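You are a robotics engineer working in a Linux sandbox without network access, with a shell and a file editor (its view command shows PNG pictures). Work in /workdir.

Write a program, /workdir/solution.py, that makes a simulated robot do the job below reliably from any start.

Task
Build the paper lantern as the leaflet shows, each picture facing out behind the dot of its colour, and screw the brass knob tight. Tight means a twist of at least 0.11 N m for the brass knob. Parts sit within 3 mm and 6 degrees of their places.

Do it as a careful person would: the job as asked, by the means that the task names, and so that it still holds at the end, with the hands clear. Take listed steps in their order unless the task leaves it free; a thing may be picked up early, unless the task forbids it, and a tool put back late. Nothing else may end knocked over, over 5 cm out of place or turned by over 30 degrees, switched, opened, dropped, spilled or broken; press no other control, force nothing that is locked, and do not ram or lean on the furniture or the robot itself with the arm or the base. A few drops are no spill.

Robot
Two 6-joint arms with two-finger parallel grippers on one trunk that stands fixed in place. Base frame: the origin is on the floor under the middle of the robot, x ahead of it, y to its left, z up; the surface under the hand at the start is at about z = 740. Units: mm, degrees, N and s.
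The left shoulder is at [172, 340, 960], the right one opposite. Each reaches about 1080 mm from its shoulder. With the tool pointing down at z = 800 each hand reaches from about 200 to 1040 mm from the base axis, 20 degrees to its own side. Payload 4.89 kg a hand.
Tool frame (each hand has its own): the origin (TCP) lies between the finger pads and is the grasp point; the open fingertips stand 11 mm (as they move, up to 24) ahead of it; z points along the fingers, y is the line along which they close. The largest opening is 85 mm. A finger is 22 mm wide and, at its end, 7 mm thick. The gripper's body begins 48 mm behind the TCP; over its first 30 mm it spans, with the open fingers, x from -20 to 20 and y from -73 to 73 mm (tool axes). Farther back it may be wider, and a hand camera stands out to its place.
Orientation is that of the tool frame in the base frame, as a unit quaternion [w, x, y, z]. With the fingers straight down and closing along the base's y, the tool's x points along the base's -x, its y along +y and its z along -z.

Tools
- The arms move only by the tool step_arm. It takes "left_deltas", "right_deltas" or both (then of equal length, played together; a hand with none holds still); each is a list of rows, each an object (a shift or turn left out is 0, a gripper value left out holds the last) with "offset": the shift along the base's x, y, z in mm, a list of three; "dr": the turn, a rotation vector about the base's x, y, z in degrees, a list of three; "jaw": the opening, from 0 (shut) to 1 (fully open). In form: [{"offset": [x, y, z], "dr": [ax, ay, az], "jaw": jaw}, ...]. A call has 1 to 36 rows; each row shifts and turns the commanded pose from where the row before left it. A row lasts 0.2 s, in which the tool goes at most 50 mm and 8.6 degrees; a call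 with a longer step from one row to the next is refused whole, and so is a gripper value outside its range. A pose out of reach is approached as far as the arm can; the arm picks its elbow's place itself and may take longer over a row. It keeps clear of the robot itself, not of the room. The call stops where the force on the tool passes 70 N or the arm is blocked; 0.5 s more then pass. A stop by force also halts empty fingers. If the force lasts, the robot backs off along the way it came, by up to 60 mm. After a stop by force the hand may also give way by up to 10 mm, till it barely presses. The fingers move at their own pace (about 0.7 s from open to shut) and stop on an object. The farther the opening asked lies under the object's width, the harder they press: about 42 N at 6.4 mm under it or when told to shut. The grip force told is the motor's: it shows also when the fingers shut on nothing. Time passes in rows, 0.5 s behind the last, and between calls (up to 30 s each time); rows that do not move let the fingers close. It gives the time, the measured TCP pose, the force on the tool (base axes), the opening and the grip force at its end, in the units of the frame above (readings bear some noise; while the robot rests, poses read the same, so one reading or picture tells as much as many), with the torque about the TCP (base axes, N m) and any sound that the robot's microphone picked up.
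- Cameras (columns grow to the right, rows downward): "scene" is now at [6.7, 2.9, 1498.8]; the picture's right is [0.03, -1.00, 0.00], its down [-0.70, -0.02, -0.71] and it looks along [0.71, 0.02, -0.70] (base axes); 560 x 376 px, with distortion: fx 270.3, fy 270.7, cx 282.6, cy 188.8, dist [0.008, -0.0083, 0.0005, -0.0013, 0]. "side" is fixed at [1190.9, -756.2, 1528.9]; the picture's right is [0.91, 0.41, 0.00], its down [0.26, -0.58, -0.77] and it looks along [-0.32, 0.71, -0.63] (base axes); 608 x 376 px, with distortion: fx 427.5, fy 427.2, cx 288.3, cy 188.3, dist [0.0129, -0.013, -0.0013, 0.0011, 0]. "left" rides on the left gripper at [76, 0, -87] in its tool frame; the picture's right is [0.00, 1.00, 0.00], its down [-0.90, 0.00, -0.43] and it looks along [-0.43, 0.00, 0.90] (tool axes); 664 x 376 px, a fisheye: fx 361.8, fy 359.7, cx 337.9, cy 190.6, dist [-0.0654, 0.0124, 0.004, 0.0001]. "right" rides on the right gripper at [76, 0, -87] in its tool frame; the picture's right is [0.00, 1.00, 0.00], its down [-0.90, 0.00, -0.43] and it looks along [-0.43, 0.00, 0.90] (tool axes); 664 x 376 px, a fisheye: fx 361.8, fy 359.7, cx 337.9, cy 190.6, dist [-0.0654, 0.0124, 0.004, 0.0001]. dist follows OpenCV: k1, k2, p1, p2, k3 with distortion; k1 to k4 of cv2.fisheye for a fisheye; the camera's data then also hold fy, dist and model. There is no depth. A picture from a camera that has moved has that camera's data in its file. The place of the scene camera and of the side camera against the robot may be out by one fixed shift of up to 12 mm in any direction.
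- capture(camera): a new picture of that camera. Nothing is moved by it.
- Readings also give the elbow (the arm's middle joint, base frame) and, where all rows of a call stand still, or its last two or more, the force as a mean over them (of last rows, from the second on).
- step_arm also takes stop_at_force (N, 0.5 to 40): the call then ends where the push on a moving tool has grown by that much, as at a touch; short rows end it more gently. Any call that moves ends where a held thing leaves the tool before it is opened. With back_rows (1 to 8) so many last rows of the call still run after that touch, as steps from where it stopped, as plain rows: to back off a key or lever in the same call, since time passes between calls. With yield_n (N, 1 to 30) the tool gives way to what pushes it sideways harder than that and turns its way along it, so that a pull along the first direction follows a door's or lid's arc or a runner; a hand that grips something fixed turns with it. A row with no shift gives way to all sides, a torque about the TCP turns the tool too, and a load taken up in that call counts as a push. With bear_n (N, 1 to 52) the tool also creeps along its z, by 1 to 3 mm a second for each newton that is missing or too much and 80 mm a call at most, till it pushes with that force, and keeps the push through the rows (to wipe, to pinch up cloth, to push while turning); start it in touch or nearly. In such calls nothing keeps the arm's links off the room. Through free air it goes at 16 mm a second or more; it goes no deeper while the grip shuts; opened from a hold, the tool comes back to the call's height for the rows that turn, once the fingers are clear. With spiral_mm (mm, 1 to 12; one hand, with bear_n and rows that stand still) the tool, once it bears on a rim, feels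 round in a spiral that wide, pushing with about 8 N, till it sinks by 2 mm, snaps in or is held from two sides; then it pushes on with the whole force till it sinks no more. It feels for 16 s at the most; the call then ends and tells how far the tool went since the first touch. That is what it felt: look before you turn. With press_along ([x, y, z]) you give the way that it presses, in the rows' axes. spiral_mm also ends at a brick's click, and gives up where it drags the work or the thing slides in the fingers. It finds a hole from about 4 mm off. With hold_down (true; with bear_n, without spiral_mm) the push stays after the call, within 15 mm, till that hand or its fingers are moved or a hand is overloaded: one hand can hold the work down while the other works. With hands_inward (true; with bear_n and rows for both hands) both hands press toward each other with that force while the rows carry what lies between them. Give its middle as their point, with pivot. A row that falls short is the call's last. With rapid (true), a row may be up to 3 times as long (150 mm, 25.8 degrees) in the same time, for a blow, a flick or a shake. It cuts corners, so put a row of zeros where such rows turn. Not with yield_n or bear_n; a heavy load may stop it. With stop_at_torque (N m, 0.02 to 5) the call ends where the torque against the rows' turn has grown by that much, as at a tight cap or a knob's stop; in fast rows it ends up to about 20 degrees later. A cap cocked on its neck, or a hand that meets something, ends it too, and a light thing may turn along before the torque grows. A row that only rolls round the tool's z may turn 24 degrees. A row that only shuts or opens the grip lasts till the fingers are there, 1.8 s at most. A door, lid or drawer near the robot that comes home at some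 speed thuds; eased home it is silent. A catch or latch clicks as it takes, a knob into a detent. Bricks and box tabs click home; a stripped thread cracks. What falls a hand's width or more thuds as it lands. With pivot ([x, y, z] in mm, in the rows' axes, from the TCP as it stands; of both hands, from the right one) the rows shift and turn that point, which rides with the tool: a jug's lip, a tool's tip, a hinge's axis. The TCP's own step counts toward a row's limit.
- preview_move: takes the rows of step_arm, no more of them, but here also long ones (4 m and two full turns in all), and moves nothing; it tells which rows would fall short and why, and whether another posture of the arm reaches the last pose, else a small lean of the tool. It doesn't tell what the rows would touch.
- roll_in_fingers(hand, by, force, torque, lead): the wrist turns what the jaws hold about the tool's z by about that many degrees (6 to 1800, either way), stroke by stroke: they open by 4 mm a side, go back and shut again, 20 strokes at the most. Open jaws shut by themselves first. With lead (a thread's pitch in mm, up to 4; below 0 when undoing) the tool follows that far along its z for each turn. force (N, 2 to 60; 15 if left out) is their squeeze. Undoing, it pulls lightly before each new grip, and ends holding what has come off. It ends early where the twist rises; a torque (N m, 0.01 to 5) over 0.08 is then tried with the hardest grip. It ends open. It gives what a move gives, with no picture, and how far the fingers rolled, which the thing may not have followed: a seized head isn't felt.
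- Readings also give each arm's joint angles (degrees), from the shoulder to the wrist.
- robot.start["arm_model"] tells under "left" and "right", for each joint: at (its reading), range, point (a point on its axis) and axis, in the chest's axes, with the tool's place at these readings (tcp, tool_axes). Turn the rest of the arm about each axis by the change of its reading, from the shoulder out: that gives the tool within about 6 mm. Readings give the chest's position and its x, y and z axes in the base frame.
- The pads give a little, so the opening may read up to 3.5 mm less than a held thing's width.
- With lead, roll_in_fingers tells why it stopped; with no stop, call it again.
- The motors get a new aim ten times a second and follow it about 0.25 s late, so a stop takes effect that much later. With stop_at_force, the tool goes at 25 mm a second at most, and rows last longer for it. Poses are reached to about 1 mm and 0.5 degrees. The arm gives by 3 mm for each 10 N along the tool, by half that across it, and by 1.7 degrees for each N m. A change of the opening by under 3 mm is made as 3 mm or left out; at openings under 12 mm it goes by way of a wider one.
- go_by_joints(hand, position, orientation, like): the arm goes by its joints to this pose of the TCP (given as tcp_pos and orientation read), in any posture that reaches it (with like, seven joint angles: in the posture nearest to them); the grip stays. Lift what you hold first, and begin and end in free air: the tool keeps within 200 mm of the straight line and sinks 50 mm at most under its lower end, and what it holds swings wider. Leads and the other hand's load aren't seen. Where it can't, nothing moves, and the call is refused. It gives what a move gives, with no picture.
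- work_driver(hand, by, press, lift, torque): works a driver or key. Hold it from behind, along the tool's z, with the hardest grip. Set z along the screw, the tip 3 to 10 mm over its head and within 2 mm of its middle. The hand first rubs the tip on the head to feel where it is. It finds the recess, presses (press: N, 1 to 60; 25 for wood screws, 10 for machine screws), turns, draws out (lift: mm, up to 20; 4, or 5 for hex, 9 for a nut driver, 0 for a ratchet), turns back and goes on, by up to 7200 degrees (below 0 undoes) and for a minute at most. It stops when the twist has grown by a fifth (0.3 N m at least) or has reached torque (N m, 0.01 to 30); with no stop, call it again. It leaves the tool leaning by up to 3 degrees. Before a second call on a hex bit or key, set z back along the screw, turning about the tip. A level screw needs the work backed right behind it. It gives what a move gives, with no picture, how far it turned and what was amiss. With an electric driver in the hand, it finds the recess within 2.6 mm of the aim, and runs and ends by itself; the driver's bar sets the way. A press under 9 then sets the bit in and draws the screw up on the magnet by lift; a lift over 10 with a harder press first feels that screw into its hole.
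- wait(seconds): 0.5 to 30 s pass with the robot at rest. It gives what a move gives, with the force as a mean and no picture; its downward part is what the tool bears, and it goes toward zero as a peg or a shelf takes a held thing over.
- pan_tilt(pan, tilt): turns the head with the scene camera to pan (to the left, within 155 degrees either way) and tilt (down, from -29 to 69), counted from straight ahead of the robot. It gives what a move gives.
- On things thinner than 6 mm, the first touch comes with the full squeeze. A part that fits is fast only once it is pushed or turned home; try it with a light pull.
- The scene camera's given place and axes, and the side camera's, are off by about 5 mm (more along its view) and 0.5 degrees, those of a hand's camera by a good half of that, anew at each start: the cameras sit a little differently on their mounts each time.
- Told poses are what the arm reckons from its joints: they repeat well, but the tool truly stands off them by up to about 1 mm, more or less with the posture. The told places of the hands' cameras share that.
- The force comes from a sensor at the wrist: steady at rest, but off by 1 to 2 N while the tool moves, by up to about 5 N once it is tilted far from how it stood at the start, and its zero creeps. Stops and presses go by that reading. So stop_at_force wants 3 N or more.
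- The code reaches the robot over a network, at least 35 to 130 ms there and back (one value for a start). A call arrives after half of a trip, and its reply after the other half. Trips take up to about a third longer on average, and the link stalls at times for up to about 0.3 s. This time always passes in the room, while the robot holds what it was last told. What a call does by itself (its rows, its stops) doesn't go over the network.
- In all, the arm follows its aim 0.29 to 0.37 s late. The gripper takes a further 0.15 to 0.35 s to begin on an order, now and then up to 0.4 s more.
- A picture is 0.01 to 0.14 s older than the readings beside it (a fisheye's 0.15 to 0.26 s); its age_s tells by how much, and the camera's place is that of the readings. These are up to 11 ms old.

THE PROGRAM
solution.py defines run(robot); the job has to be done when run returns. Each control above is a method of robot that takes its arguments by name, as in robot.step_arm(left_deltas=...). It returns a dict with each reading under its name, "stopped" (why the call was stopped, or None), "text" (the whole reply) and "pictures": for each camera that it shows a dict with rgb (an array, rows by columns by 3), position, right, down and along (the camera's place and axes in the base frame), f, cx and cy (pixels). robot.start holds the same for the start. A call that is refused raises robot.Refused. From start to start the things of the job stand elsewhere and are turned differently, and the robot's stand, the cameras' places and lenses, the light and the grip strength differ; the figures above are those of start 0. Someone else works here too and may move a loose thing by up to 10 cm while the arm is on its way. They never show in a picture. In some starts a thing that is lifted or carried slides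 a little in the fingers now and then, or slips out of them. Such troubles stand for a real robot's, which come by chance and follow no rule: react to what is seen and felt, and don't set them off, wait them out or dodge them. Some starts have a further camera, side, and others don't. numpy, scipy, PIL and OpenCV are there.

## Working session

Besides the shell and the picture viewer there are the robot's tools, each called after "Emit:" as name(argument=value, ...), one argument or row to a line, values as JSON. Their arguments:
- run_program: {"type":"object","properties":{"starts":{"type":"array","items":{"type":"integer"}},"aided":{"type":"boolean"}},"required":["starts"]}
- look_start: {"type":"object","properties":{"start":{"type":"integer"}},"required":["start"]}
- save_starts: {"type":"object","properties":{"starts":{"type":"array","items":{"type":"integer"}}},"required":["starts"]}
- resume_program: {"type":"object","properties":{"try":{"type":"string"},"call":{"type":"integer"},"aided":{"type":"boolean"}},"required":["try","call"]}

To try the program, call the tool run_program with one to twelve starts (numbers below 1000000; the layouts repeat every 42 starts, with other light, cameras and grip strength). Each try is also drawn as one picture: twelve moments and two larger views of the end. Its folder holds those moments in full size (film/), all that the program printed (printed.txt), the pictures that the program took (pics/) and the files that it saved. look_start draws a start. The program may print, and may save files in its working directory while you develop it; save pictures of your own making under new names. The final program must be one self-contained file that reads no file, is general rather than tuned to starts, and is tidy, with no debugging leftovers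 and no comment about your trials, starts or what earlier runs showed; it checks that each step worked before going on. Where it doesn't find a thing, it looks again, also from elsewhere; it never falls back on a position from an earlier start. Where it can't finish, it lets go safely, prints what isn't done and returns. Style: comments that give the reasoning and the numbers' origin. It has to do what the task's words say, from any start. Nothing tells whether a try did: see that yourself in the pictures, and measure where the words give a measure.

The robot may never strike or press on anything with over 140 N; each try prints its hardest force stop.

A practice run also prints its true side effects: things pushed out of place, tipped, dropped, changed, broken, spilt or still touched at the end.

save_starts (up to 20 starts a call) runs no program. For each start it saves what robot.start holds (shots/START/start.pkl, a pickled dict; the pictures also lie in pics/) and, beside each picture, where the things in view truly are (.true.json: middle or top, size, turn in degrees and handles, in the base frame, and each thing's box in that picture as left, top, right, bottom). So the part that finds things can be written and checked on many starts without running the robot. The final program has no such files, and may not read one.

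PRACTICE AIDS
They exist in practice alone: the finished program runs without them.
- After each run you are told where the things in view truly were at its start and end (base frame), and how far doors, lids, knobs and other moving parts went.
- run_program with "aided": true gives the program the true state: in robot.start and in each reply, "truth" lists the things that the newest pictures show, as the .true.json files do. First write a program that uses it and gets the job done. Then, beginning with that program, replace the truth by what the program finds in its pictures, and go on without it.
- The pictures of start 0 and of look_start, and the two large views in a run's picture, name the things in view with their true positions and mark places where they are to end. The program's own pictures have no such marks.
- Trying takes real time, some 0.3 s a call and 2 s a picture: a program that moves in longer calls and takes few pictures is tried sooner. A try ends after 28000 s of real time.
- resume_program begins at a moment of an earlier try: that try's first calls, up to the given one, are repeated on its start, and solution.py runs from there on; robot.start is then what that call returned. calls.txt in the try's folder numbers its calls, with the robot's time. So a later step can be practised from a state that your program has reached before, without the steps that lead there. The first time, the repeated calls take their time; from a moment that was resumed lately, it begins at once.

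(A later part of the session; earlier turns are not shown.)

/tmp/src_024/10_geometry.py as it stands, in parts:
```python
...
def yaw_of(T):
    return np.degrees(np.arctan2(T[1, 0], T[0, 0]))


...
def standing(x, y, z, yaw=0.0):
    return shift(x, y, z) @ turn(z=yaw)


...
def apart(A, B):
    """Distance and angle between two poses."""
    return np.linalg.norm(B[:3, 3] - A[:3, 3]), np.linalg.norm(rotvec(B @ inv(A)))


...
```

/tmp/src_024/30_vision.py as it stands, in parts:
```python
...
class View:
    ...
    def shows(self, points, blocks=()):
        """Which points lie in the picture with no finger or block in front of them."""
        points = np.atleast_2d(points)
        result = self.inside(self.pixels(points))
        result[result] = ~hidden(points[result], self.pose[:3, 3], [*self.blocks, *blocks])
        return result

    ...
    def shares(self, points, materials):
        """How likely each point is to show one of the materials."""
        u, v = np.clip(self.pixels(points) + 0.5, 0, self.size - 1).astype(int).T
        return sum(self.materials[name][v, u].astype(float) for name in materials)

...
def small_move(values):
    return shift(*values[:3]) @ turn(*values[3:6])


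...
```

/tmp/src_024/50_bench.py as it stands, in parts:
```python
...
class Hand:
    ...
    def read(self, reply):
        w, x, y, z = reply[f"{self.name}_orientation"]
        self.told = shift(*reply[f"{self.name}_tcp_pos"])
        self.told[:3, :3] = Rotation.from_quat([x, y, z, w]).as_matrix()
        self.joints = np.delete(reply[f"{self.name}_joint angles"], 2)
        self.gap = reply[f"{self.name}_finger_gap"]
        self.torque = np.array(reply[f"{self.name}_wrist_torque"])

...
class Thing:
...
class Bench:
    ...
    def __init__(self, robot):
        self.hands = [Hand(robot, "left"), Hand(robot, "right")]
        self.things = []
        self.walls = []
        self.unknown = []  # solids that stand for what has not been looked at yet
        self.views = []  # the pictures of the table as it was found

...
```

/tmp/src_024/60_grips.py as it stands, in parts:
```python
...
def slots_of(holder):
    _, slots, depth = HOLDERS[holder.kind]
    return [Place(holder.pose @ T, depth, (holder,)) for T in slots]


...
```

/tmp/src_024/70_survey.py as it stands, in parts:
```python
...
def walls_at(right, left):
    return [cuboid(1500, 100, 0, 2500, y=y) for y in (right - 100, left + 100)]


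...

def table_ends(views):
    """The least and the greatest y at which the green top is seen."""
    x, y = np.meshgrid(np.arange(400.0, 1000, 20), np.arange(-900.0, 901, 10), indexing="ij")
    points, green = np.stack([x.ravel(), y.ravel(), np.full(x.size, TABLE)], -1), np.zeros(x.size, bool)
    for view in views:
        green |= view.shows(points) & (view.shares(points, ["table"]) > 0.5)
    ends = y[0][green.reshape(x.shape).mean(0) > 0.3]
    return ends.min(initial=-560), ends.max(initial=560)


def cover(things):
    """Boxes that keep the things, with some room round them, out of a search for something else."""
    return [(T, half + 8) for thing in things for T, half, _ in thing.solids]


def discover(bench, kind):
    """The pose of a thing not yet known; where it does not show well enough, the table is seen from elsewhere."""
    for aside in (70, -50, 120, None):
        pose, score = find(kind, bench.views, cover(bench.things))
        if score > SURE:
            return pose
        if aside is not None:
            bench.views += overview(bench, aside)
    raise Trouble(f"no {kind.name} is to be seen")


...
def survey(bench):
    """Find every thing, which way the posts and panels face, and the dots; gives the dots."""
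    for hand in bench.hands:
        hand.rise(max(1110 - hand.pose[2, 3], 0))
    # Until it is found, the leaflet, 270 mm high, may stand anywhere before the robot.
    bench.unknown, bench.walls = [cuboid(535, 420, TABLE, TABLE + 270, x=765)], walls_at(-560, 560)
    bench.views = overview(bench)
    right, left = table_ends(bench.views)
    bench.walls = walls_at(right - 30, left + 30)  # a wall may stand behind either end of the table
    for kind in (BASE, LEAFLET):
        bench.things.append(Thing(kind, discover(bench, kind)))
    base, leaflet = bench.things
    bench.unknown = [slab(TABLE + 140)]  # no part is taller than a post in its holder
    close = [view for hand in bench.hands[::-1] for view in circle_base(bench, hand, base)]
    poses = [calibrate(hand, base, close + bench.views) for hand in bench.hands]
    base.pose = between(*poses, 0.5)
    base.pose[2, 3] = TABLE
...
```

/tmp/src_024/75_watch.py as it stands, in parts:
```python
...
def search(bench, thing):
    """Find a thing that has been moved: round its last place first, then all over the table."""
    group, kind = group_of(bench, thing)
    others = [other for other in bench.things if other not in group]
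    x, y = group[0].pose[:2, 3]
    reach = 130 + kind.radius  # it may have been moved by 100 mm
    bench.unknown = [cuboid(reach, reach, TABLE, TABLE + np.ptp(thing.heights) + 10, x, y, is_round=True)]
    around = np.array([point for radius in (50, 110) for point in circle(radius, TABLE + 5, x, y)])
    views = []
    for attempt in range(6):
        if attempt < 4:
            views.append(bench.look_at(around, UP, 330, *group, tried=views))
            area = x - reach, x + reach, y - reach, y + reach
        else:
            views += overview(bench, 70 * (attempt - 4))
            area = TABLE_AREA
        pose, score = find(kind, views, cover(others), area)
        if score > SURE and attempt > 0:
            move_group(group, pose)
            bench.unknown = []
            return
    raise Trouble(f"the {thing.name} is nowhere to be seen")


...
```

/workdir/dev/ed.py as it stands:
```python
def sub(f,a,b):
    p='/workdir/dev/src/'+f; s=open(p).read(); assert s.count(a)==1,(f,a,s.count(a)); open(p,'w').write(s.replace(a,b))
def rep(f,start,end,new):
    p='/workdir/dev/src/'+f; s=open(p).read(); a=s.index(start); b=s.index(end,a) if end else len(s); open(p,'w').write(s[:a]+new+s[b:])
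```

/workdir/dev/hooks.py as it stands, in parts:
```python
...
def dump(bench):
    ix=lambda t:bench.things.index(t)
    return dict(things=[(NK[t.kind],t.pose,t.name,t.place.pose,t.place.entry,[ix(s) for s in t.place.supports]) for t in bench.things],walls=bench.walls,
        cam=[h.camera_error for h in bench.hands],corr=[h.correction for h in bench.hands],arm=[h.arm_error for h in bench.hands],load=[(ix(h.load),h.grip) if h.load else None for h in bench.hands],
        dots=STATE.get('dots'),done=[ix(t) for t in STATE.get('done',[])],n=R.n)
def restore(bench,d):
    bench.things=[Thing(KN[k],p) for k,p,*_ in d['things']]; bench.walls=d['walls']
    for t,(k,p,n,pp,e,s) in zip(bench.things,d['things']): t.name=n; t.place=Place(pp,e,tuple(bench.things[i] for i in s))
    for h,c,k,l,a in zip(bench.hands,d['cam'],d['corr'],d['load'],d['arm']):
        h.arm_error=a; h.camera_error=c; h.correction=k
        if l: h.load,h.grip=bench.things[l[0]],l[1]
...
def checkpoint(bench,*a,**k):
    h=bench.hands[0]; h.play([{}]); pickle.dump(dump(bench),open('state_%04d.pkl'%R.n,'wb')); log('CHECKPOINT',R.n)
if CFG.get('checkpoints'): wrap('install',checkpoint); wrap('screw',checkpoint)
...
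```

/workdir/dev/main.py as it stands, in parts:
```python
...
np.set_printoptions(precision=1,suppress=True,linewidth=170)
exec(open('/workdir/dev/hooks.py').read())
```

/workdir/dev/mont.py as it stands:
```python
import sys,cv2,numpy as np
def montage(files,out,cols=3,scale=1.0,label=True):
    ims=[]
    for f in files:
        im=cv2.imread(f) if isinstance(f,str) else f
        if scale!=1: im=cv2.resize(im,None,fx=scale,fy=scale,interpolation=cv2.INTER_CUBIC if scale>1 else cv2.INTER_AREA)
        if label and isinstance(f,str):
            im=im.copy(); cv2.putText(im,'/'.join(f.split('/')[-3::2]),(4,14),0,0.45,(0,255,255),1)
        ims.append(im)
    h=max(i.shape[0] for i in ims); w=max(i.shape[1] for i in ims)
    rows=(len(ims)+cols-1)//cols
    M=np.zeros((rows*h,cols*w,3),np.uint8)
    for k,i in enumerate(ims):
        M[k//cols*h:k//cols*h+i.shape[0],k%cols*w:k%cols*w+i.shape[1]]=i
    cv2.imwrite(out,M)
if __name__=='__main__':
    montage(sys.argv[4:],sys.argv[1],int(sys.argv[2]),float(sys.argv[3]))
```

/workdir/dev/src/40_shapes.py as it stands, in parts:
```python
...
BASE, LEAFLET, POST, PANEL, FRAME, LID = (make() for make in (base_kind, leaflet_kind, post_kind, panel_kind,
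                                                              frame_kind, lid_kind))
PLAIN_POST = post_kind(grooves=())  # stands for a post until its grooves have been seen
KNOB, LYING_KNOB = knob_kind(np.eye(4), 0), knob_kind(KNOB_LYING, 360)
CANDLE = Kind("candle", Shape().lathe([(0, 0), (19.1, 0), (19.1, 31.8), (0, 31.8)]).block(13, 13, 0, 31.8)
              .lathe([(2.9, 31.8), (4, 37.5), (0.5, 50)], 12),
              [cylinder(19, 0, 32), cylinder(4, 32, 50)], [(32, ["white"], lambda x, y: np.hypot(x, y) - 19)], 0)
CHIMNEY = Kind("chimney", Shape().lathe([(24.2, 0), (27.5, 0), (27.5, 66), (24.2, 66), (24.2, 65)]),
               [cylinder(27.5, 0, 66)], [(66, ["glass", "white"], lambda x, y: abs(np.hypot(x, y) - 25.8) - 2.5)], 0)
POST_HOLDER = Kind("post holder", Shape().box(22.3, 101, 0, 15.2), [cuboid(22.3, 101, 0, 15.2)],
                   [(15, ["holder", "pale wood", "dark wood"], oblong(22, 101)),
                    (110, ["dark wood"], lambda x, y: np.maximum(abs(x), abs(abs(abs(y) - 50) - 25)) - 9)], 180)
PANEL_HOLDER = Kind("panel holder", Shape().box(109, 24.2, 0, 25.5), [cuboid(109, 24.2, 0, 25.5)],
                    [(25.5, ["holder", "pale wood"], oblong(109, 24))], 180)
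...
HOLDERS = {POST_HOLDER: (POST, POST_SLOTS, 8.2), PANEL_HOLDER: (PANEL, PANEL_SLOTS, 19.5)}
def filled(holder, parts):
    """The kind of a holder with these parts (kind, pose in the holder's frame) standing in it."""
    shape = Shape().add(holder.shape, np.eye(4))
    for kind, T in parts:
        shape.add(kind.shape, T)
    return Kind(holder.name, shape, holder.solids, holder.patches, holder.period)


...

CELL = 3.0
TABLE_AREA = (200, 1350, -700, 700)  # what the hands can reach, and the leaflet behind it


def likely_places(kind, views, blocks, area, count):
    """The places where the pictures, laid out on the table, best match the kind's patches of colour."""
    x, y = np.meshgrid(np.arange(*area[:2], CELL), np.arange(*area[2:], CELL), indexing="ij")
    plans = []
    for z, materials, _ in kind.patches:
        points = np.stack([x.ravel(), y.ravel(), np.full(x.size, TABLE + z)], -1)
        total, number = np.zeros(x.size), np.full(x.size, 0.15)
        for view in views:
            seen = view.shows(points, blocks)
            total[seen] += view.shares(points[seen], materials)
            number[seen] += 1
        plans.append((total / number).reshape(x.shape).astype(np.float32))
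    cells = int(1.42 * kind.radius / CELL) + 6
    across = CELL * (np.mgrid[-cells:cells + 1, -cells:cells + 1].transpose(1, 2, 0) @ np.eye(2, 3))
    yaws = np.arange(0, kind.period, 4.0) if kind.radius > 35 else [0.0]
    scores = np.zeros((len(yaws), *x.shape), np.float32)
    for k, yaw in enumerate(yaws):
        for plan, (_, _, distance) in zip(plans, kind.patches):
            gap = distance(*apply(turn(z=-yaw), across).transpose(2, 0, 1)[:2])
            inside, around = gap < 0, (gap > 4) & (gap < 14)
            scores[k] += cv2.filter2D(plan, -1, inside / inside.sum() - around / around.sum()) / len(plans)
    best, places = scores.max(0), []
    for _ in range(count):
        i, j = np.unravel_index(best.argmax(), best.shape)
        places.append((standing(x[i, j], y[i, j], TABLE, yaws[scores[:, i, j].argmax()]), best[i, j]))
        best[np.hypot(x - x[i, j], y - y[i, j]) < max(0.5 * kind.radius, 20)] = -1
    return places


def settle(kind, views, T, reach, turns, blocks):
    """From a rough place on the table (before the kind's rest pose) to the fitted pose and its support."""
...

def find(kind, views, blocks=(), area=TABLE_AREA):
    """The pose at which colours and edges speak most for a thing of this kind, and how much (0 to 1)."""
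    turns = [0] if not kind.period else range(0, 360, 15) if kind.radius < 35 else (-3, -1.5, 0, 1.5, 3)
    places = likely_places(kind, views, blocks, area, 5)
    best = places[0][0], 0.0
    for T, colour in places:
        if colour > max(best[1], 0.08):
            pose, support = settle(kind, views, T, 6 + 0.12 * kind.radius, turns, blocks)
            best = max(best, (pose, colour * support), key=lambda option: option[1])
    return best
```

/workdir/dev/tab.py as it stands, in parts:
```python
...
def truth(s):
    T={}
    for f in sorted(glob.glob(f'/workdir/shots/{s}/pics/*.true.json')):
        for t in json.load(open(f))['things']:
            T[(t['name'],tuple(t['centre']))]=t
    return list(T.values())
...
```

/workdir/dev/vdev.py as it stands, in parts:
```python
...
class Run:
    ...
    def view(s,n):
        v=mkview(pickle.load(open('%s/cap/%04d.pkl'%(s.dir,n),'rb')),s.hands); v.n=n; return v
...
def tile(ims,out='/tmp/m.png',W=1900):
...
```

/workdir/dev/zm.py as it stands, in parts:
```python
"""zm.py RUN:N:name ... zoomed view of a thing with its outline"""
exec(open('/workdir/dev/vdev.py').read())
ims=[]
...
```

```bash
cd /workdir; for s in 1012 1015; do echo == $s; grep -v 'tip err' runs/025_start$s/log.txt | cut -c1-130 | sed -n '/cal left/,$p' | head -48; done; grep -h caught runs/025*/log.txt;  grep -v 'tip err' runs/025_start1009/log.txt | tail -42 | cut -c1-190
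```

```text
== 1012
   cal left (0.4 -1.4 -1.5|-0.3 0.3 -0.2) (750.7 0.6 740.5|0.0 0.0 -0.0)
   cal right (-0.9 0.2 3.5|0.2 0.0 -0.1) (750.3 0.1 740.4|0.0 0.0 -0.0)
   find post holder [678.6 470.4 740. ] 66 score 0.49 1.2s
   find panel holder [ 690.  -395.7  740. ] 92 score 0.54 1.2s
   find panel holder [1109.2  224.9  740. ] 89 score 0.21 1.1s
   find frame [ 861.8 -339.8  740. ] 60 score 0.65 0.7s
   find lid [908.6 197.9 740. ] 27 score 0.68 0.6s
   find candle [577.8 136.3 740. ] 0 score 0.50 0.4s
   find chimney [692.9 355.8 740. ] 0 score 0.53 0.4s
   find knob [689.7 146.1 754.9] 114 score 0.64 0.6s
#42 t=99  left_deltas=12 rows -> [735.9, 371.2, 892.8] F[-0.3, 1.9, 0.5] T[-0.25, -0.07, -0.07] gap 85.2/0.1  
#43 capture left
#44 t=107  left_deltas=33 rows -> [824.5, 452.9, 907.2] F[0.0, -0.4, 0.2] T[0.08, 0.01, -0.01] gap 85.2/0.0  
#45 capture left
   grooves [747.3 440.3 747. ] 66 10
   grooves [701.5 460.4 747. ] -24 10
   grooves [655.7 480.5 747. ] -114 10
   grooves [609.9 500.6 747. ] -24 10
#46 t=113  left_deltas=23 rows -> [330.6, 429.9, 1130.9] F[-0.4, 0.1, -0.3] T[-0.01, -0.05, -0.02] gap 85.2/0.0  
#47 t=119  right_deltas=25 rows -> [814.3, -412.8, 892.4] F[-0.6, -0.3, 0.2] T[0.0, -0.05, 0.02] gap 85.2/0.0  
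#48 capture right
   picture [ 692.  -449.6  746. ] 92 [-24.  -6.] 11
   picture [ 687.9 -341.7  746. ] 92 [  8. -45.] 11
#49 t=125  right_deltas=25 rows -> [329.9, -430.4, 1130.4] F[0.0, 0.4, 0.0] T[-0.05, 0.0, 0.0] gap 85.2/0.0  
#50 t=131  left_deltas=28 rows -> [1018.1, 257.3, 892.9] F[-0.2, -0.5, 0.7] T[0.07, -0.03, 0.07] gap 85.2/0.0  
#51 capture left
   picture [1108.6  170.9  746. ] -91 [ 13. -11.] 12
#52 t=133  left_deltas=5 rows -> [1020.1, 364.6, 892.5] F[-0.3, 0.1, 0.2] T[0.01, -0.1, 0.02] gap 85.2/0.1  
#53 capture left
#54 t=135  left_deltas=5 rows -> [1006.6, 279.1, 900.0] F[-0.4, 0.1, 0.4] T[0.01, -0.08, 0.0] gap 85.2/0.0  
#55 capture left
#56 t=141  left_deltas=24 rows -> [1011.0, 252.9, 916.2] F[-0.5, -1.2, -0.3] T[0.14, -0.14, 0.15] gap 85.2/0.1  
#57 capture left
#58 t=149  left_deltas=36 rows -> [1025.9, 322.4, 909.5] F[-0.9, 0.5, 0.9] T[-0.04, -0.1, -0.03] gap 85.2/0.1  
#59 t=152  left_deltas=10 rows -> [1025.3, 338.2, 916.1] F[-0.3, 0.3, 0.8] T[-0.03, -0.05, -0.02] gap 85.2/0.0  
#60 capture left
#61 t=158  left_deltas=26 rows -> [995.8, 390.2, 962.6] F[-0.3, -0.7, 0.2] T[0.11, -0.06, 0.02] gap 85.2/0.0  
#62 capture left
   !! read_picture Trouble a panel's picture cannot be made out
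#63 t=163  left_deltas=21 rows -> [330.5, 430.1, 1131.0] F[0.2, -0.1, 1.0] T[0.03, 0.04, 0.01] gap 85.2/0.1  
== 1015
   cal left (1.6 -0.1 -2.7|-0.3 0.3 -0.1) (749.8 -100.0 740.5|0.0 0.0 -0.0)
   cal right (0.9 -2.2 0.2|-0.5 0.2 -0.0) (749.7 -99.6 740.5|0.0 0.0 0.0)
   find post holder [679.7 352.7 740. ] 84 score 0.48 1.3s
   find panel holder [ 573.8 -378.3  740. ] 97 score 0.44 1.2s
   find panel holder [ 822.5 -498.4  740. ] 84 score 0.42 1.2s
   find frame [ 791.5 -252.7  740. ] -2 score 0.68 0.7s
   find lid [653.  167.2 740. ] 35 score 0.78 0.6s
   find candle [847.5  16.4 740. ] 0 score 0.61 0.4s
   find chimney [841.2 134.6 740. ] 0 score 0.46 0.4s
   find knob [666.5  57.1 754.9] -148 score 0.61 0.6s
   grooves [754.2 344.8 747. ] 84 8
#42 t=102  left_deltas=13 rows -> [800.5, 268.9, 924.3] F[0.3, 0.4, -2.3] T[0.1, 0.19, 0.03] gap 85.1/0.0  
#43 capture left
#44 t=106  left_deltas=12 rows -> [716.7, 280.1, 893.3] F[-1.5, 1.1, -0.7] T[-0.05, -0.15, -0.12] gap 85.1/0.0  
#45 capture left
#46 t=109  left_deltas=9 rows -> [669.1, 288.9, 893.0] F[-1.0, 0.9, 0.5] T[-0.11, -0.08, -0.12] gap 85.1/0.0  
#47 capture left
#48 t=112  left_deltas=6 rows -> [696.0, 301.9, 909.0] F[-1.0, 0.2, -0.8] T[0.01, -0.14, -0.05] gap 85.1/0.0  
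#49 capture left
#50 t=114  left_deltas=5 rows -> [683.8, 226.0, 924.7] F[-1.3, 0.6, 1.3] T[-0.16, -0.09, -0.12] gap 85.1/0.0  
#51 capture left
#52 t=117  left_deltas=9 rows -> [664.1, 232.6, 940.8] F[-1.0, 1.2, -1.5] T[-0.07, -0.09, -0.03] gap 85.1/0.0  
#53 capture left
#54 t=120  left_deltas=8 rows -> [767.9, 241.1, 924.4] F[-1.9, 1.7, -1.0] T[-0.12, -0.16, -0.08] gap 85.1/0.1  
#55 capture left
   !! read_grooves Trouble a post's grooves cannot be made out
#56 t=128  left_deltas=33 rows -> [329.6, 429.7, 1129.9] F[-0.7, -0.2, -0.4] T[0.03, -0.12, 0.0] gap 85.1/0.2  
   caught True sup 0.88 0.58 0.89
   caught True sup 0.83 0.62 0.85
   caught True sup 0.89 0.67 0.89
   caught True sup 0.87 0.89 0.89
   caught True sup 0.90 0.62 0.88
   caught True sup 0.90 0.62 0.88
#350 t=820  left_deltas=36 rows stop_at_torque=0.08 -> [750.0, -50.0, 923.5] F[1.1, 0.8, 0.5] T[-0.15, 0.16, 0.03] gap 25.0/28.0  
#351 t=821  left_deltas=1 rows -> [750.0, -50.0, 923.5] F[1.0, 0.6, 0.0] T[-0.08, 0.14, 0.0] gap 43.2/0.0  
#352 t=825  left_deltas=15 rows rapid=True -> [749.5, -50.1, 924.5] F[0.8, 0.5, -0.1] T[-0.07, 0.09, 0.0] gap 43.2/0.0  
#353 t=827  left_deltas=1 rows -> [749.7, -50.1, 924.6] F[1.1, 0.8, -0.1] T[-0.08, 0.08, 0.0] gap 25.0/28.3  
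#354 t=839  left_deltas=36 rows stop_at_torque=0.08 -> [749.7, -50.1, 924.5] F[1.3, 0.3, -0.4] T[-0.04, 0.14, 0.01] gap 25.0/29.1  
#355 t=841  left_deltas=1 rows -> [749.8, -50.1, 924.6] F[1.0, 0.4, -0.5] T[-0.06, 0.12, 0.0] gap 43.2/0.1  
#356 t=844  left_deltas=15 rows rapid=True -> [749.8, -50.1, 924.5] F[1.0, 0.8, 0.3] T[-0.1, 0.12, 0.0] gap 43.2/0.1  
#357 t=847  left_deltas=1 rows -> [749.9, -50.1, 924.6] F[0.8, 0.8, 0.0] T[-0.11, 0.07, 0.0] gap 25.0/28.2  
#358 t=855  left_deltas=36 rows stop_at_torque=0.08 -> [750.0, -50.1, 924.4] F[0.7, 0.3, -0.1] T[-0.03, 0.09, 0.02] gap 25.0/28.3  
#359 t=863  left_deltas=36 rows stop_at_torque=0.08 -> [750.0, -50.0, 924.3] F[0.5, 0.2, -0.6] T[-0.03, 0.06, 0.02] gap 25.0/28.8  
#360 t=871  left_deltas=36 rows stop_at_torque=0.08 -> [750.0, -50.0, 924.2] F[0.4, 0.3, -0.4] T[-0.04, 0.04, 0.03] gap 25.0/28.4 stopped in row 34 (left hand): the torque grew by the amount
#361 t=872  left_deltas=1 rows -> [750.0, -50.0, 924.2] F[0.5, 0.4, 0.0] T[-0.05, 0.05, 0.01] gap 43.2/0.0  
#362 t=876  left_deltas=14 rows rapid=True -> [750.0, -50.0, 924.8] F[0.3, 0.4, 0.0] T[-0.04, 0.02, 0.0] gap 43.2/0.1  
#363 t=878  left_deltas=1 rows -> [750.0, -50.1, 924.9] F[0.6, 0.1, -0.3] T[0.0, 0.06, 0.0] gap 25.0/28.5  
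#364 t=879  left_deltas=1 rows -> [750.0, -50.1, 925.0] F[0.1, 0.1, 0.5] T[0.01, -0.02, 0.05] gap 25.0/28.4  
#365 t=880  left_deltas=1 rows -> [750.0, -50.1, 925.1] F[0.5, 0.0, 1.4] T[0.01, 0.06, 0.11] gap 25.0/28.4  
#366 t=881  left_deltas=1 rows -> [750.0, -50.1, 925.1] F[0.9, 0.3, 0.1] T[-0.04, 0.08, 0.12] gap 25.0/28.3  
#367 t=882  left_deltas=1 rows -> [749.9, -50.0, 925.1] F[1.1, 0.3, 0.1] T[-0.06, 0.12, 0.12] gap 25.0/27.9  
#368 t=883  left_deltas=1 rows -> [749.9, -50.0, 925.1] F[0.4, 0.3, -0.4] T[-0.04, 0.04, 0.09] gap 25.0/28.3  
#369 t=884  left_deltas=1 rows -> [749.9, -50.0, 925.1] F[0.4, 0.2, -0.4] T[-0.02, 0.04, 0.09] gap 25.0/28.0  
#370 t=885  left_deltas=1 rows -> [749.9, -50.0, 925.1] F[0.7, 0.2, -0.4] T[-0.02, 0.08, 0.09] gap 25.0/28.3  
#371 t=886  left_deltas=1 rows -> [749.9, -50.0, 925.1] F[1.1, 0.2, 0.0] T[-0.02, 0.12, 0.11] gap 25.0/27.0  
#372 t=887  left_deltas=1 rows -> [749.9, -50.0, 925.1] F[0.7, 0.5, -0.3] T[-0.07, 0.09, 0.13] gap 25.0/27.6  
#373 t=888  left_deltas=1 rows -> [749.9, -49.9, 925.1] F[0.3, 0.4, -0.7] T[-0.06, 0.03, 0.14] gap 25.0/27.5  
#374 t=889  left_deltas=1 rows -> [750.0, -49.9, 925.1] F[0.3, 0.1, 0.0] T[-0.01, 0.03, 0.15] gap 25.0/27.6  
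#375 t=890  left_deltas=1 rows -> [750.0, -49.9, 925.1] F[0.6, 0.2, 0.1] T[-0.04, 0.07, 0.16] gap 25.0/26.9  
#376 t=891  left_deltas=1 rows -> [750.0, -49.9, 925.1] F[0.8, 0.0, -0.5] T[0.01, 0.09, 0.16] gap 25.0/27.8  
#377 t=892  left_deltas=1 rows -> [750.0, -49.9, 925.1] F[0.7, 0.4, -0.1] T[-0.05, 0.08, 0.16] gap 25.0/27.7  
#378 t=892  left_deltas=1 rows -> [750.0, -49.9, 925.1] F[0.9, 0.6, 0.1] T[-0.08, 0.1, 0.17] gap 25.0/27.3  
#379 t=894  left_deltas=1 rows -> [750.0, -49.9, 925.1] F[0.4, 0.2, -0.1] T[-0.02, 0.04, 0.19] gap 25.0/27.3  
#380 t=894  left_deltas=1 rows -> [750.0, -49.9, 925.0] F[0.6, 0.2, -0.2] T[-0.03, 0.05, 0.19] gap 25.0/27.0  
#381 t=895  left_deltas=1 rows -> [750.0, -49.8, 925.0] F[0.2, 0.2, 0.1] T[-0.02, 0.02, 0.2] gap 25.0/27.5  
#382 t=896  left_deltas=1 rows -> [750.0, -49.8, 925.0] F[0.6, 0.2, 0.0] T[-0.02, 0.08, 0.2] gap 25.0/27.8  
#383 t=897  left_deltas=1 rows -> [750.1, -49.8, 925.0] F[0.8, 0.0, 0.1] T[0.02, 0.08, 0.21] gap 25.0/27.6  
#384 t=898  left_deltas=1 rows -> [750.1, -49.8, 925.0] F[0.8, 0.2, -0.3] T[-0.02, 0.1, 0.21] gap 25.0/27.7  
#385 t=899  left_deltas=1 rows -> [750.1, -50.0, 925.0] F[0.5, -0.2, -0.4] T[-0.03, 0.05, 0.19] gap 25.0/27.9  
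#386 t=900  left_deltas=1 rows -> [750.1, -49.8, 925.0] F[0.3, 0.2, -0.3] T[-0.02, 0.03, 0.2] gap 25.0/27.6  
#387 t=901  left_deltas=1 rows -> [750.1, -49.8, 925.0] F[0.1, 0.5, -0.5] T[-0.06, 0.0, 0.21] gap 25.0/27.2  
#388 t=902  left_deltas=1 rows -> [750.1, -50.3, 925.0] F[0.1, 0.7, -0.3] T[-0.11, -0.03, 0.26] gap 25.0/27.1  
#389 t=903  left_deltas=1 rows -> [750.1, -50.3, 925.0] F[0.7, 0.7, -0.1] T[-0.08, 0.08, 0.0] gap 42.9/0.1  
#390 t=906  left_deltas=8 rows -> [749.9, -50.1, 984.7] F[0.8, 0.8, -0.2] T[-0.11, 0.09, -0.01] gap 42.9/0.1  
#391 t=912  left_deltas=27 rows -> [330.4, 429.1, 1131.0] F[1.2, 0.6, -0.3] T[-0.07, 0.15, 0.0] gap 42.9/0.1  
```

```bash
cd /workdir; cat > /tmp/v.py <<'E'
exec(open('/workdir/dev/vdev.py').read())
r=Run(sys.argv[1]); z=float(sys.argv[2])
ims=[]
for n in sys.argv[3:]:
    v=r.view(int(n)); im=cv2.resize(v.rgb[...,::-1].astype(np.uint8),None,fx=z,fy=z,interpolation=cv2.INTER_CUBIC); cv2.putText(im,n,(3,14),0,.5,(0,255,255)); ims.append(im)
tile(ims)
E
cp /tmp/v.py dev/v.py; grep capture runs/025_start1012/log.txt | head -10 | tr '\n' ' '; python3 dev/v.py 025_start1015 0.95 43 45 47 49 51 53 55
```

```text
#5 capture left #7 capture left #9 capture left #11 capture left #14 capture right #16 capture right #18 capture right #20 capture right #22 capture right #24 capture right 
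```

View /tmp/m.png

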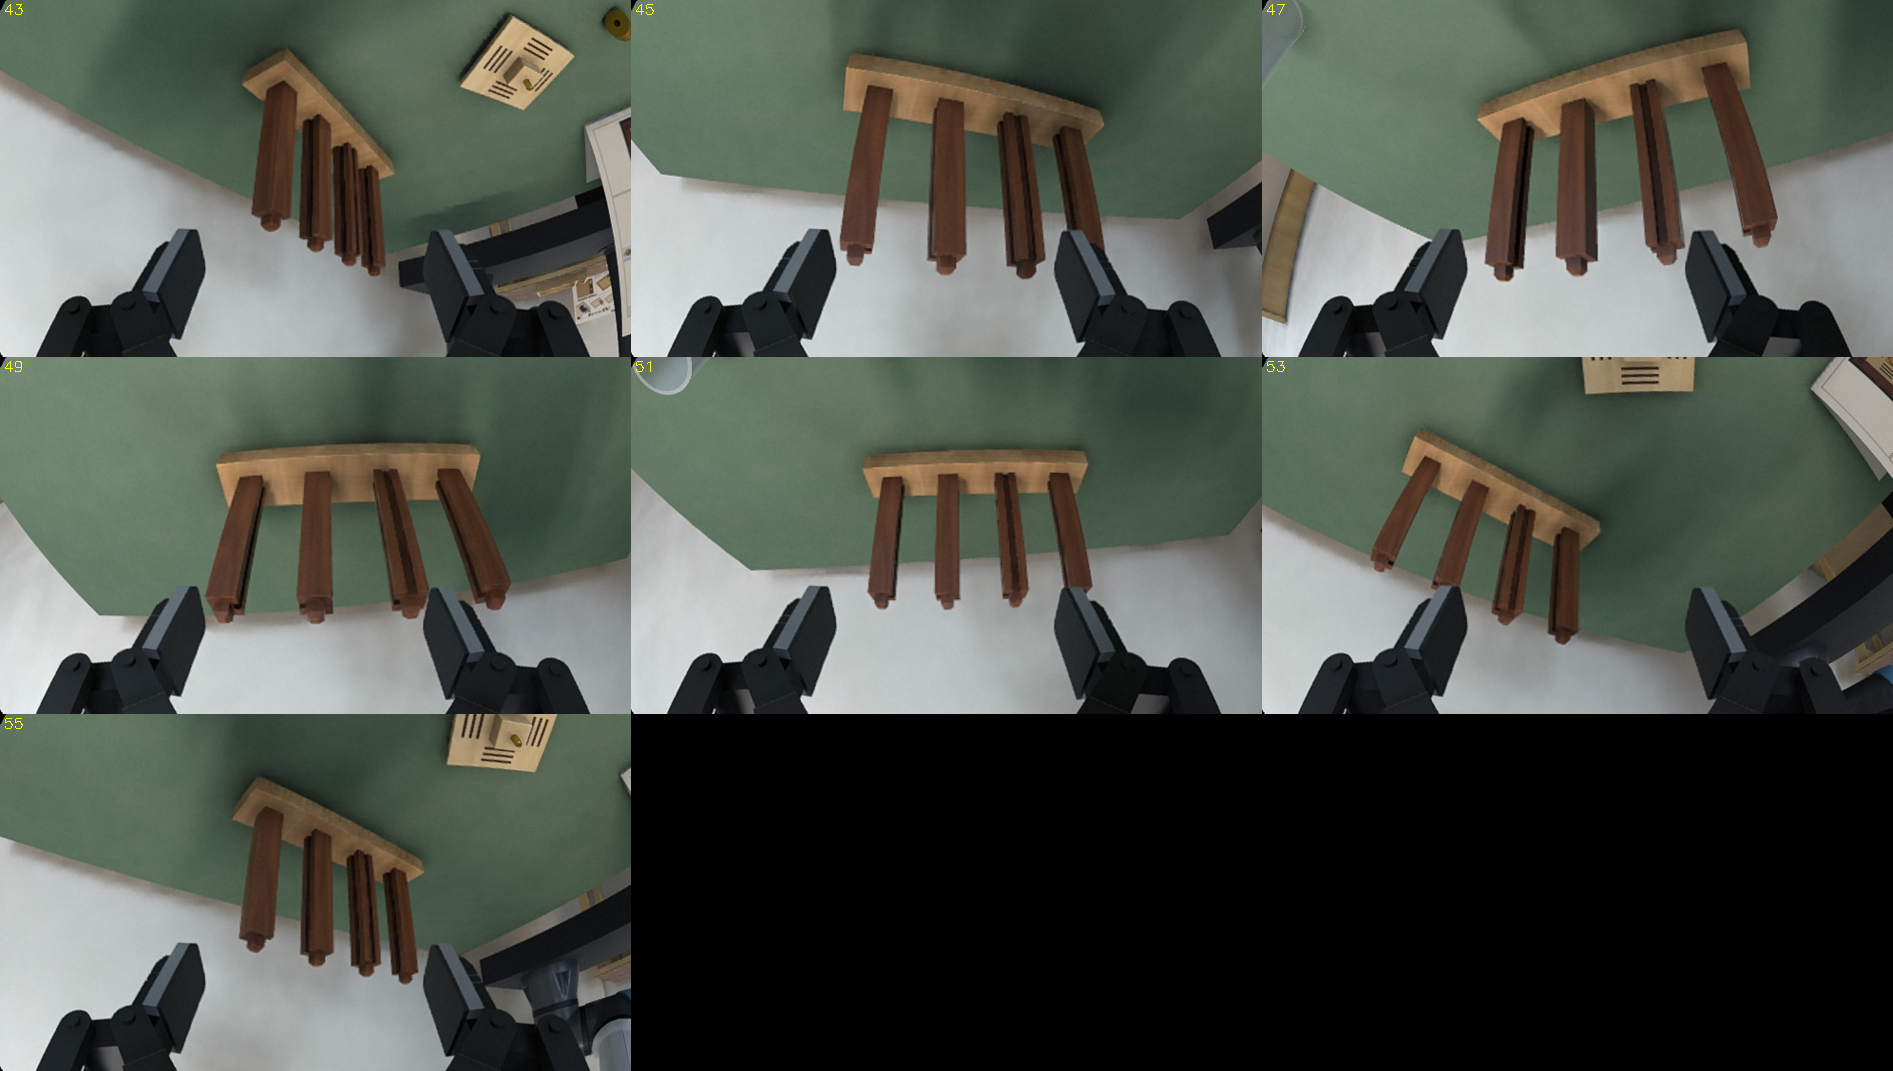

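```bash
cd /workdir; cat dev/t_class.py | head -50; python3 dev/v.py 025_start1012 0.95 14 16 18 20
```

```text
exec(open('/workdir/dev/vdev.py').read())
class FB(Bench):
    def __init__(s): s.things=[]
for name in RUNS[int(sys.argv[1])::2]:
    r=Run(name); b=FB(); vs=r.views('survey'); side=r.views('side'); cal=r.views('calib')
    for t in r.things:
        for k,K in KINDS.items():
            if t['name'].endswith(k): b.things.append(Thing(K,true_pose(t),t['name']))
    base=b.all(BASE)[0]
    print(name,'ends',np.array(table_ends(vs))-base.pose[1,3],[ (k,round(yaw_of(v))) for k,v in read_dots(base,cal).items()])
    for p in b.all(PANEL):
        window = [(x, -2.2, z) for x in range(-30, 31, 4) for z in range(28, 91, 4)]
        faces = [(apply(p.pose @ T, window), -(p.pose @ T)[:3, 1]) for T in QUARTERS[::2]]
        print('   ',p.name[:3],*['%.2f %4.0f w%.1f |'%(np.linalg.norm(t),np.degrees(np.arctan2(t[1],t[0])),w) for V in (vs,side) for f in faces for t,w in [colour_at(V,*f,b.blocks(p))]])
    o=[]
    for p in b.all(POST):
        bl=b.blocks(p); v=np.zeros((2,4))
        for k,V in enumerate((vs,side)):
            for view in V:
                pose,su=refine(PLAIN_POST.shape,[view],p.pose@shift(1,-1),[1.5,1.5,0,0,0,1],bl); v[k]+=[groove_vote(view,pose@T,bl)*(su>0.3) for T in QUARTERS]
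        o.append(' '.join('%.1f'%a for a in v[0])+' / '+' '.join('%.1f'%a for a in v[1]))
    print('   ',' | '.join(o),flush=True)
```

View /tmp/m.png

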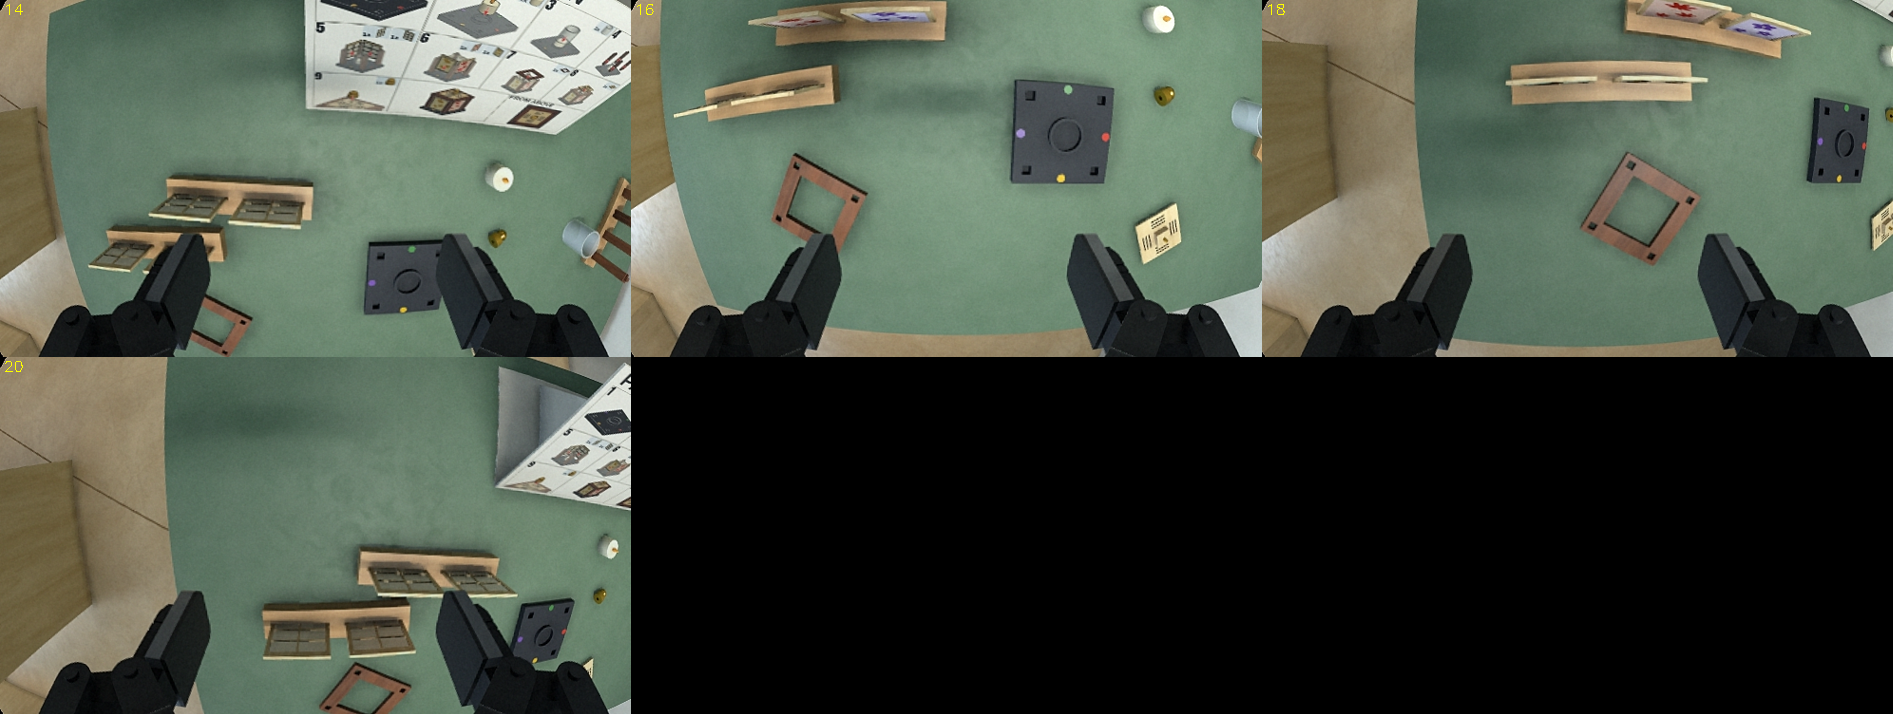

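```bash
cd /workdir; cat > dev/sv.py <<'E'
"""Survey replay from a run's captures."""
exec(open('/workdir/dev/vdev.py').read())
import re
from tab import truth
def load(name):
    r=Run(name); L=open(r.dir+'/log.txt').read().split('\n'); caps=[]; end=None; ncal=None
    for l in L:
        m=re.match(r'#(\d+) capture',l)
        if m and end is None: caps.append(int(m.group(1)))
        m=re.match(r'\s+cal (\w+) \((.*)\) \((.*)\)',l)
        if m: r.hands[m.group(1)].camera_error=small_move(np.array(m.group(2).replace('|',' ').split(),float)); r.basev=np.array(m.group(3).replace('|',' ').split(),float); ncal=len(caps)
        if l.startswith('CHECKPOINT') and end is None: end=1
    V=[r.view(n) for n in caps]
    r.over,r.close,r.extra=V[:8],V[8:ncal],V[ncal:]
    r.start=int(r.name.split('start')[1]); r.T=truth(r.start%42)
    r.base=standing(*r.basev[:2],TABLE,r.basev[5])
    return r
ALL=[os.path.basename(p) for p in sorted(glob.glob('/workdir/runs/02[4-9]_*')+glob.glob('/workdir/runs/0[3-9]?_*')) if os.path.exists(p+'/log.txt') and ' cal ' in open(p+'/log.txt').read()]
E
cat dev/tab.py; cat > /tmp/a.py <<'E'
exec(open('/workdir/dev/sv.py').read())
r=load('025_start1012')
K=filled(PANEL_HOLDER,[(PANEL,T) for T in PANEL_SLOTS])
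H=Thing(PANEL_HOLDER,standing(690,-395.7,TABLE,92)); things=[Thing(BASE,r.base),H]+[Thing(PANEL,p.pose) for p in slots_of(H)]
for T,c in likely_places(K,r.over,cover(things),TABLE_AREA,10):
    p,s=settle(K,r.over,T,6+.12*K.radius,(-3,-1.5,0,1.5,3),cover(things)); print(T[:3,3],round(yaw_of(T)),'%.2f %.2f'%(c,s),p[:3,3])
E
python3 /tmp/a.py
```

```text
import json,glob,pickle,os,numpy as np
def truth(s):
    T={}
    for f in sorted(glob.glob(f'/workdir/shots/{s}/pics/*.true.json')):
        for t in json.load(open(f))['things']:
            T[(t['name'],tuple(t['centre']))]=t
    return list(T.values())
if __name__=='__main__':
    names=set()
    for s in range(44):
        d=pickle.load(open(f'/workdir/shots/{s}/start.pkl','rb'))
        T=truth(s)
        print(s,list(d['pictures']),d['left_tcp_pos'],d['right_tcp_pos'],d['head pan, tilt'])
        out=[]
        for t in sorted(T,key=lambda t:t['name']):
            names.add((t['name'],tuple(t['size'])))
            if t['name'] in('grooved post',) or t['name'].endswith('panel'): continue
            out.append('%s(%d,%d,%d|%d,%d)'%(t['name'].split()[-1][:4] if 'holder' not in t['name'] else t['name'][:3]+'H',*t['centre'],t['yaw'],t['tilt']))
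        print('    ',' '.join(out))
    for n in sorted(names): print(n)
[1112.  224.  740.] 88 0.69 0.30 [1110.59  225.31  740.  ]
[1112. -223.  740.] 92 0.63 0.31 [1109.65 -222.78  740.  ]
[1112.  167.  740.] 88 0.62 0.25 [1110.11  167.5   740.  ]
[1109. -166.  740.] 92 0.61 0.29 [1109.24 -185.    740.  ]
[1112.  110.  740.] 92 0.59 0.26 [1109.45   92.39  740.  ]
[1112. -280.  740.] 92 0.56 0.31 [1110.22 -280.32  740.  ]
[1112.  -94.  740.] 88 0.56 0.26 [1108.96 -106.62  740.  ]
[ 608. -259.  740.] 88 0.55 0.73 [ 608.09 -259.36  740.  ]
[1115.  281.  740.] 88 0.52 0.29 [1110.98  277.33  740.  ]
[1112.   53.  740.] 92 0.52 0.25 [1109.47   49.95  740.  ]
```

```bash
cd /workdir/dev; python3 - <<'E'
from ed import *
rep('40_shapes.py','CELL = 3.0','    plans = []','''CELL = 3.0


def likely_places(kind, views, blocks, area, count):
    """The places in an area (x from, to, y from, to) where the pictures best match the kind's patches of colour."""
    cells = int(1.42 * kind.radius / CELL) + 6
    x, y = np.meshgrid(*(np.arange(low - cells * CELL, high + cells * CELL, CELL) for low, high in (area[:2], area[2:])),
                       indexing="ij")
''')
sub('40_shapes.py','''    cells = int(1.42 * kind.radius / CELL) + 6
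    across''','''    across''')
sub('40_shapes.py','''    best, places = scores.max(0), []
''','''    best, places = np.pad(scores.max(0)[cells:-cells, cells:-cells], cells, constant_values=-1), []
''')
sub('40_shapes.py','def find(kind, views, blocks=(), area=TABLE_AREA):','def find(kind, views, blocks, area):')
rep('70_survey.py','def table_ends','def cover','''def table_area(views):
    """Where the middle of a thing can be: 20 mm within the green top's far edge and ends.

    The floor beyond them has the colour of the holders."""
    x, y = np.meshgrid(np.arange(500.0, 1400, 10), np.arange(-900.0, 901, 10), indexing="ij")
    points, green = np.stack([x.ravel(), y.ravel(), np.full(x.size, TABLE)], -1), np.zeros(x.size, bool)
    for view in views:
        green |= view.shows(points) & (view.shares(points, ["table"]) > 0.5)
    green = green.reshape(x.shape)
    depths, widths = x[green.mean(1) > 0.15, 0], y[0, green.mean(0) > 0.17]
    return 250, depths.max(initial=1000) - 20, widths.min(initial=-560) + 20, widths.max(initial=560) - 20


''')
sub('70_survey.py','''    right, left = table_ends(bench.views)
    bench.walls = walls_at(right - 30, left + 30)''','''    bench.area = table_area(bench.views)
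    bench.walls = walls_at(bench.area[2] - 50, bench.area[3] + 50)''')
sub('70_survey.py','find(kind, bench.views, cover(bench.things))','find(kind, bench.views, cover(bench.things), bench.area)')
sub('50_bench.py','''        self.walls = []
''','''        self.area, self.walls = None, []  # of the table, and beside it
''')
sub('75_watch.py','''            area = x - reach, x + reach, y - reach, y + reach
''','''            area = np.clip([[x - reach, x + reach], [y - reach, y + reach]], *np.reshape(bench.area, (2, 2, 1)).swapaxes(0, 1)).ravel()
''')
sub('75_watch.py','area = TABLE_AREA','area = bench.area')
s=open('hooks.py').read()
s=s.replace("walls=bench.walls,","walls=bench.walls,area=bench.area,").replace("bench.walls=d['walls']","bench.walls=d['walls']; bench.area=d.get('area',(250,1200,-600,600))")
open('hooks.py','w').write(s)
E
cat > t_find.py <<'E'
exec(open('/workdir/dev/sv.py').read())
names=[a for a in sys.argv[1:] if '_' in a] or ALL[int(sys.argv[1])::2]
for name in names:
    r=load(name); area=table_area(r.over); things=[]; out=[]
    for kind,part in ((BASE,0),(LEAFLET,0),(POST_HOLDER,PLAIN_POST),(PANEL_HOLDER,PANEL),(PANEL_HOLDER,PANEL),(FRAME,0),(LID,0),(CANDLE,0),(CHIMNEY,0),(LYING_KNOB,0)):
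        K=filled(kind,[(part,T) for T in HOLDERS[kind][1]]) if part else kind
        turns = [0] if not K.period else range(0, 360, 15) if K.radius < 35 else (-3, -1.5, 0, 1.5, 3)
        c=[(co,*settle(K,r.over,T,6+.12*K.radius,turns,cover(things))) for T,co in likely_places(K,r.over,cover(things),area,5) if co>0.05]
        c.sort(key=lambda o:-o[0]*o[2]); H=Thing(kind,c[0][1]); things+=[H]+([Thing(part,p.pose) for p in slots_of(H)] if part else [])
        rest=[o for o in c[1:] if apart(o[1],c[0][1])[0]>15]
        first=kind is PANEL_HOLDER and len([t for t in things if t.kind is kind])==1
        out.append('%s %02d*%02d/%s'%(kind.name[:2],100*c[0][0],100*c[0][2],'%02d*%02d'%(100*rest[0][0],100*rest[0][2]) if rest and not first else '-----'))
    print(r.start,np.round(np.array(area[1:])-r.basev[[0,1,1]]).astype(int),' '.join(out),flush=True)
E
export OMP_NUM_THREADS=1; python3 t_find.py 0 > /tmp/f0 & python3 t_find.py 1 > /tmp/f1; wait; cat /tmp/f0 /tmp/f1
```

```text
254 [ 330 -620  630] ba 90*83/45*34 le 55*89/48*55 po 61*66/42*54 pa 75*68/----- pa 62*63/46*41 fr 76*87/24*46 li 83*88/----- ca 72*72/25*27 ch 64*70/31*17 kn 77*76/-----
349 [ 319 -620  630] ba 89*83/45*32 le 62*74/49*54 po 66*77/46*60 pa 57*74/----- pa 53*68/40*14 fr 63*88/17*43 li 89*87/----- ca 72*84/32*20 ch 54*78/28*17 kn 77*72/-----
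446 [ 310 -620  630] ba 89*85/46*35 le 53*65/44*45 po 61*71/42*61 pa 66*73/----- pa 56*72/40*22 fr 76*91/23*51 li 67*84/42*31 ca 59*78/27*28 ch 54*54/28*22 kn 71*70/-----
535 [ 310 -619  631] ba 89*82/48*40 le 64*77/55*52 po 61*68/43*57 pa 62*71/----- pa 61*71/44*51 fr 73*86/21*55 li 86*86/----- ca 75*83/41*27 ch 67*70/25*26 kn 75*75/-----
1008 [ 310 -620  630] ba 88*83/47*33 le 61*75/55*45 po 57*66/38*56 pa 65*73/----- pa 49*74/40*15 fr 70*92/20*61 li 86*85/----- ca 73*71/35*14 ch 60*68/24*18 kn 78*71/-----
1011 [ 340 -621  639] ba 89*88/47*35 le 56*81/51*54 po 61*68/43*58 pa 63*85/----- pa 53*77/41*49 fr 73*93/21*52 li 82*87/----- ca 74*79/24*19 ch 69*76/20*24 kn 71*82/11*41
1014 [ 340 -620  640] ba 87*83/45*33 le 56*78/49*49 po 61*70/41*54 pa 64*72/----- pa 57*77/43*49 fr 70*89/21*52 li 90*86/----- ca 74*81/33*24 ch 67*83/30*16 kn 79*80/-----
1016 [ 340 -619  641] ba 87*83/45*32 le 61*55/51*46 po 63*70/43*52 pa 61*74/----- pa 59*68/49*18 fr 71*89/20*50 li 88*81/47*18 ca 66*76/42*17 ch 72*79/22*13 kn 71*75/10*35
299 [ 330 -620  630] ba 89*88/47*37 le 58*81/55*53 po 65*70/43*58 pa 65*80/----- pa 55*78/46*13 fr 72*94/22*53 li 89*84/46*17 ca 76*82/31*29 ch 65*78/29*21 kn 72*81/-----
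397 [ 339 -620  620] ba 88*83/46*32 le 56*50/52*49 po 59*69/40*55 pa 67*75/----- pa 57*69/45*25 fr 74*82/24*52 li 85*82/----- ca 47*31/48*23 ch 63*73/29*23 kn 78*78/-----
491 [ 310 -619  631] ba 89*90/48*36 le 61*89/56*67 po 51*74/34*63 pa 60*78/----- pa 48*81/40*17 fr 67*95/19*56 li 79*83/39*54 ca 73*81/30*19 ch 55*78/28*16 kn 76*82/07*39
585 [ 330 -620  640] ba 88*85/46*35 le 59*79/52*50 po 59*72/38*57 pa 64*74/----- pa 56*68/53*20 fr 68*94/22*51 li 82*72/46*26 ca 73*78/34*04 ch 57*81/31*18 kn 74*78/-----
1009 [ 330 -620  630] ba 90*82/47*34 le 53*83/47*53 po 62*68/44*50 pa 65*80/----- pa 60*74/44*52 fr 69*88/22*45 li 85*77/----- ca 74*76/41*11 ch 69*70/20*20 kn 68*77/-----
1012 [ 340 -630  630] ba 89*83/46*34 le 56*77/51*48 po 63*75/44*61 pa 67*78/----- pa 55*73/37*50 fr 71*90/23*49 li 85*76/----- ca 62*79/30*22 ch 63*79/25*27 kn 77*82/-----
1015 [ 330 -620  640] ba 88*84/49*32 le 58*77/50*56 po 64*66/42*53 pa 56*74/----- pa 51*77/38*42 fr 76*90/23*54 li 87*83/----- ca 72*70/23*13 ch 58*69/24*20 kn 75*81/-----
1017 [ 331 -620  640] ba 88*83/45*32 le 58*38/52*38 po 60*73/41*60 pa 64*68/----- pa 63*78/48*24 fr 68*89/21*51 li 76*78/45*24 ca 75*75/49*23 ch 70*75/23*28 kn 72*79/-----
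```

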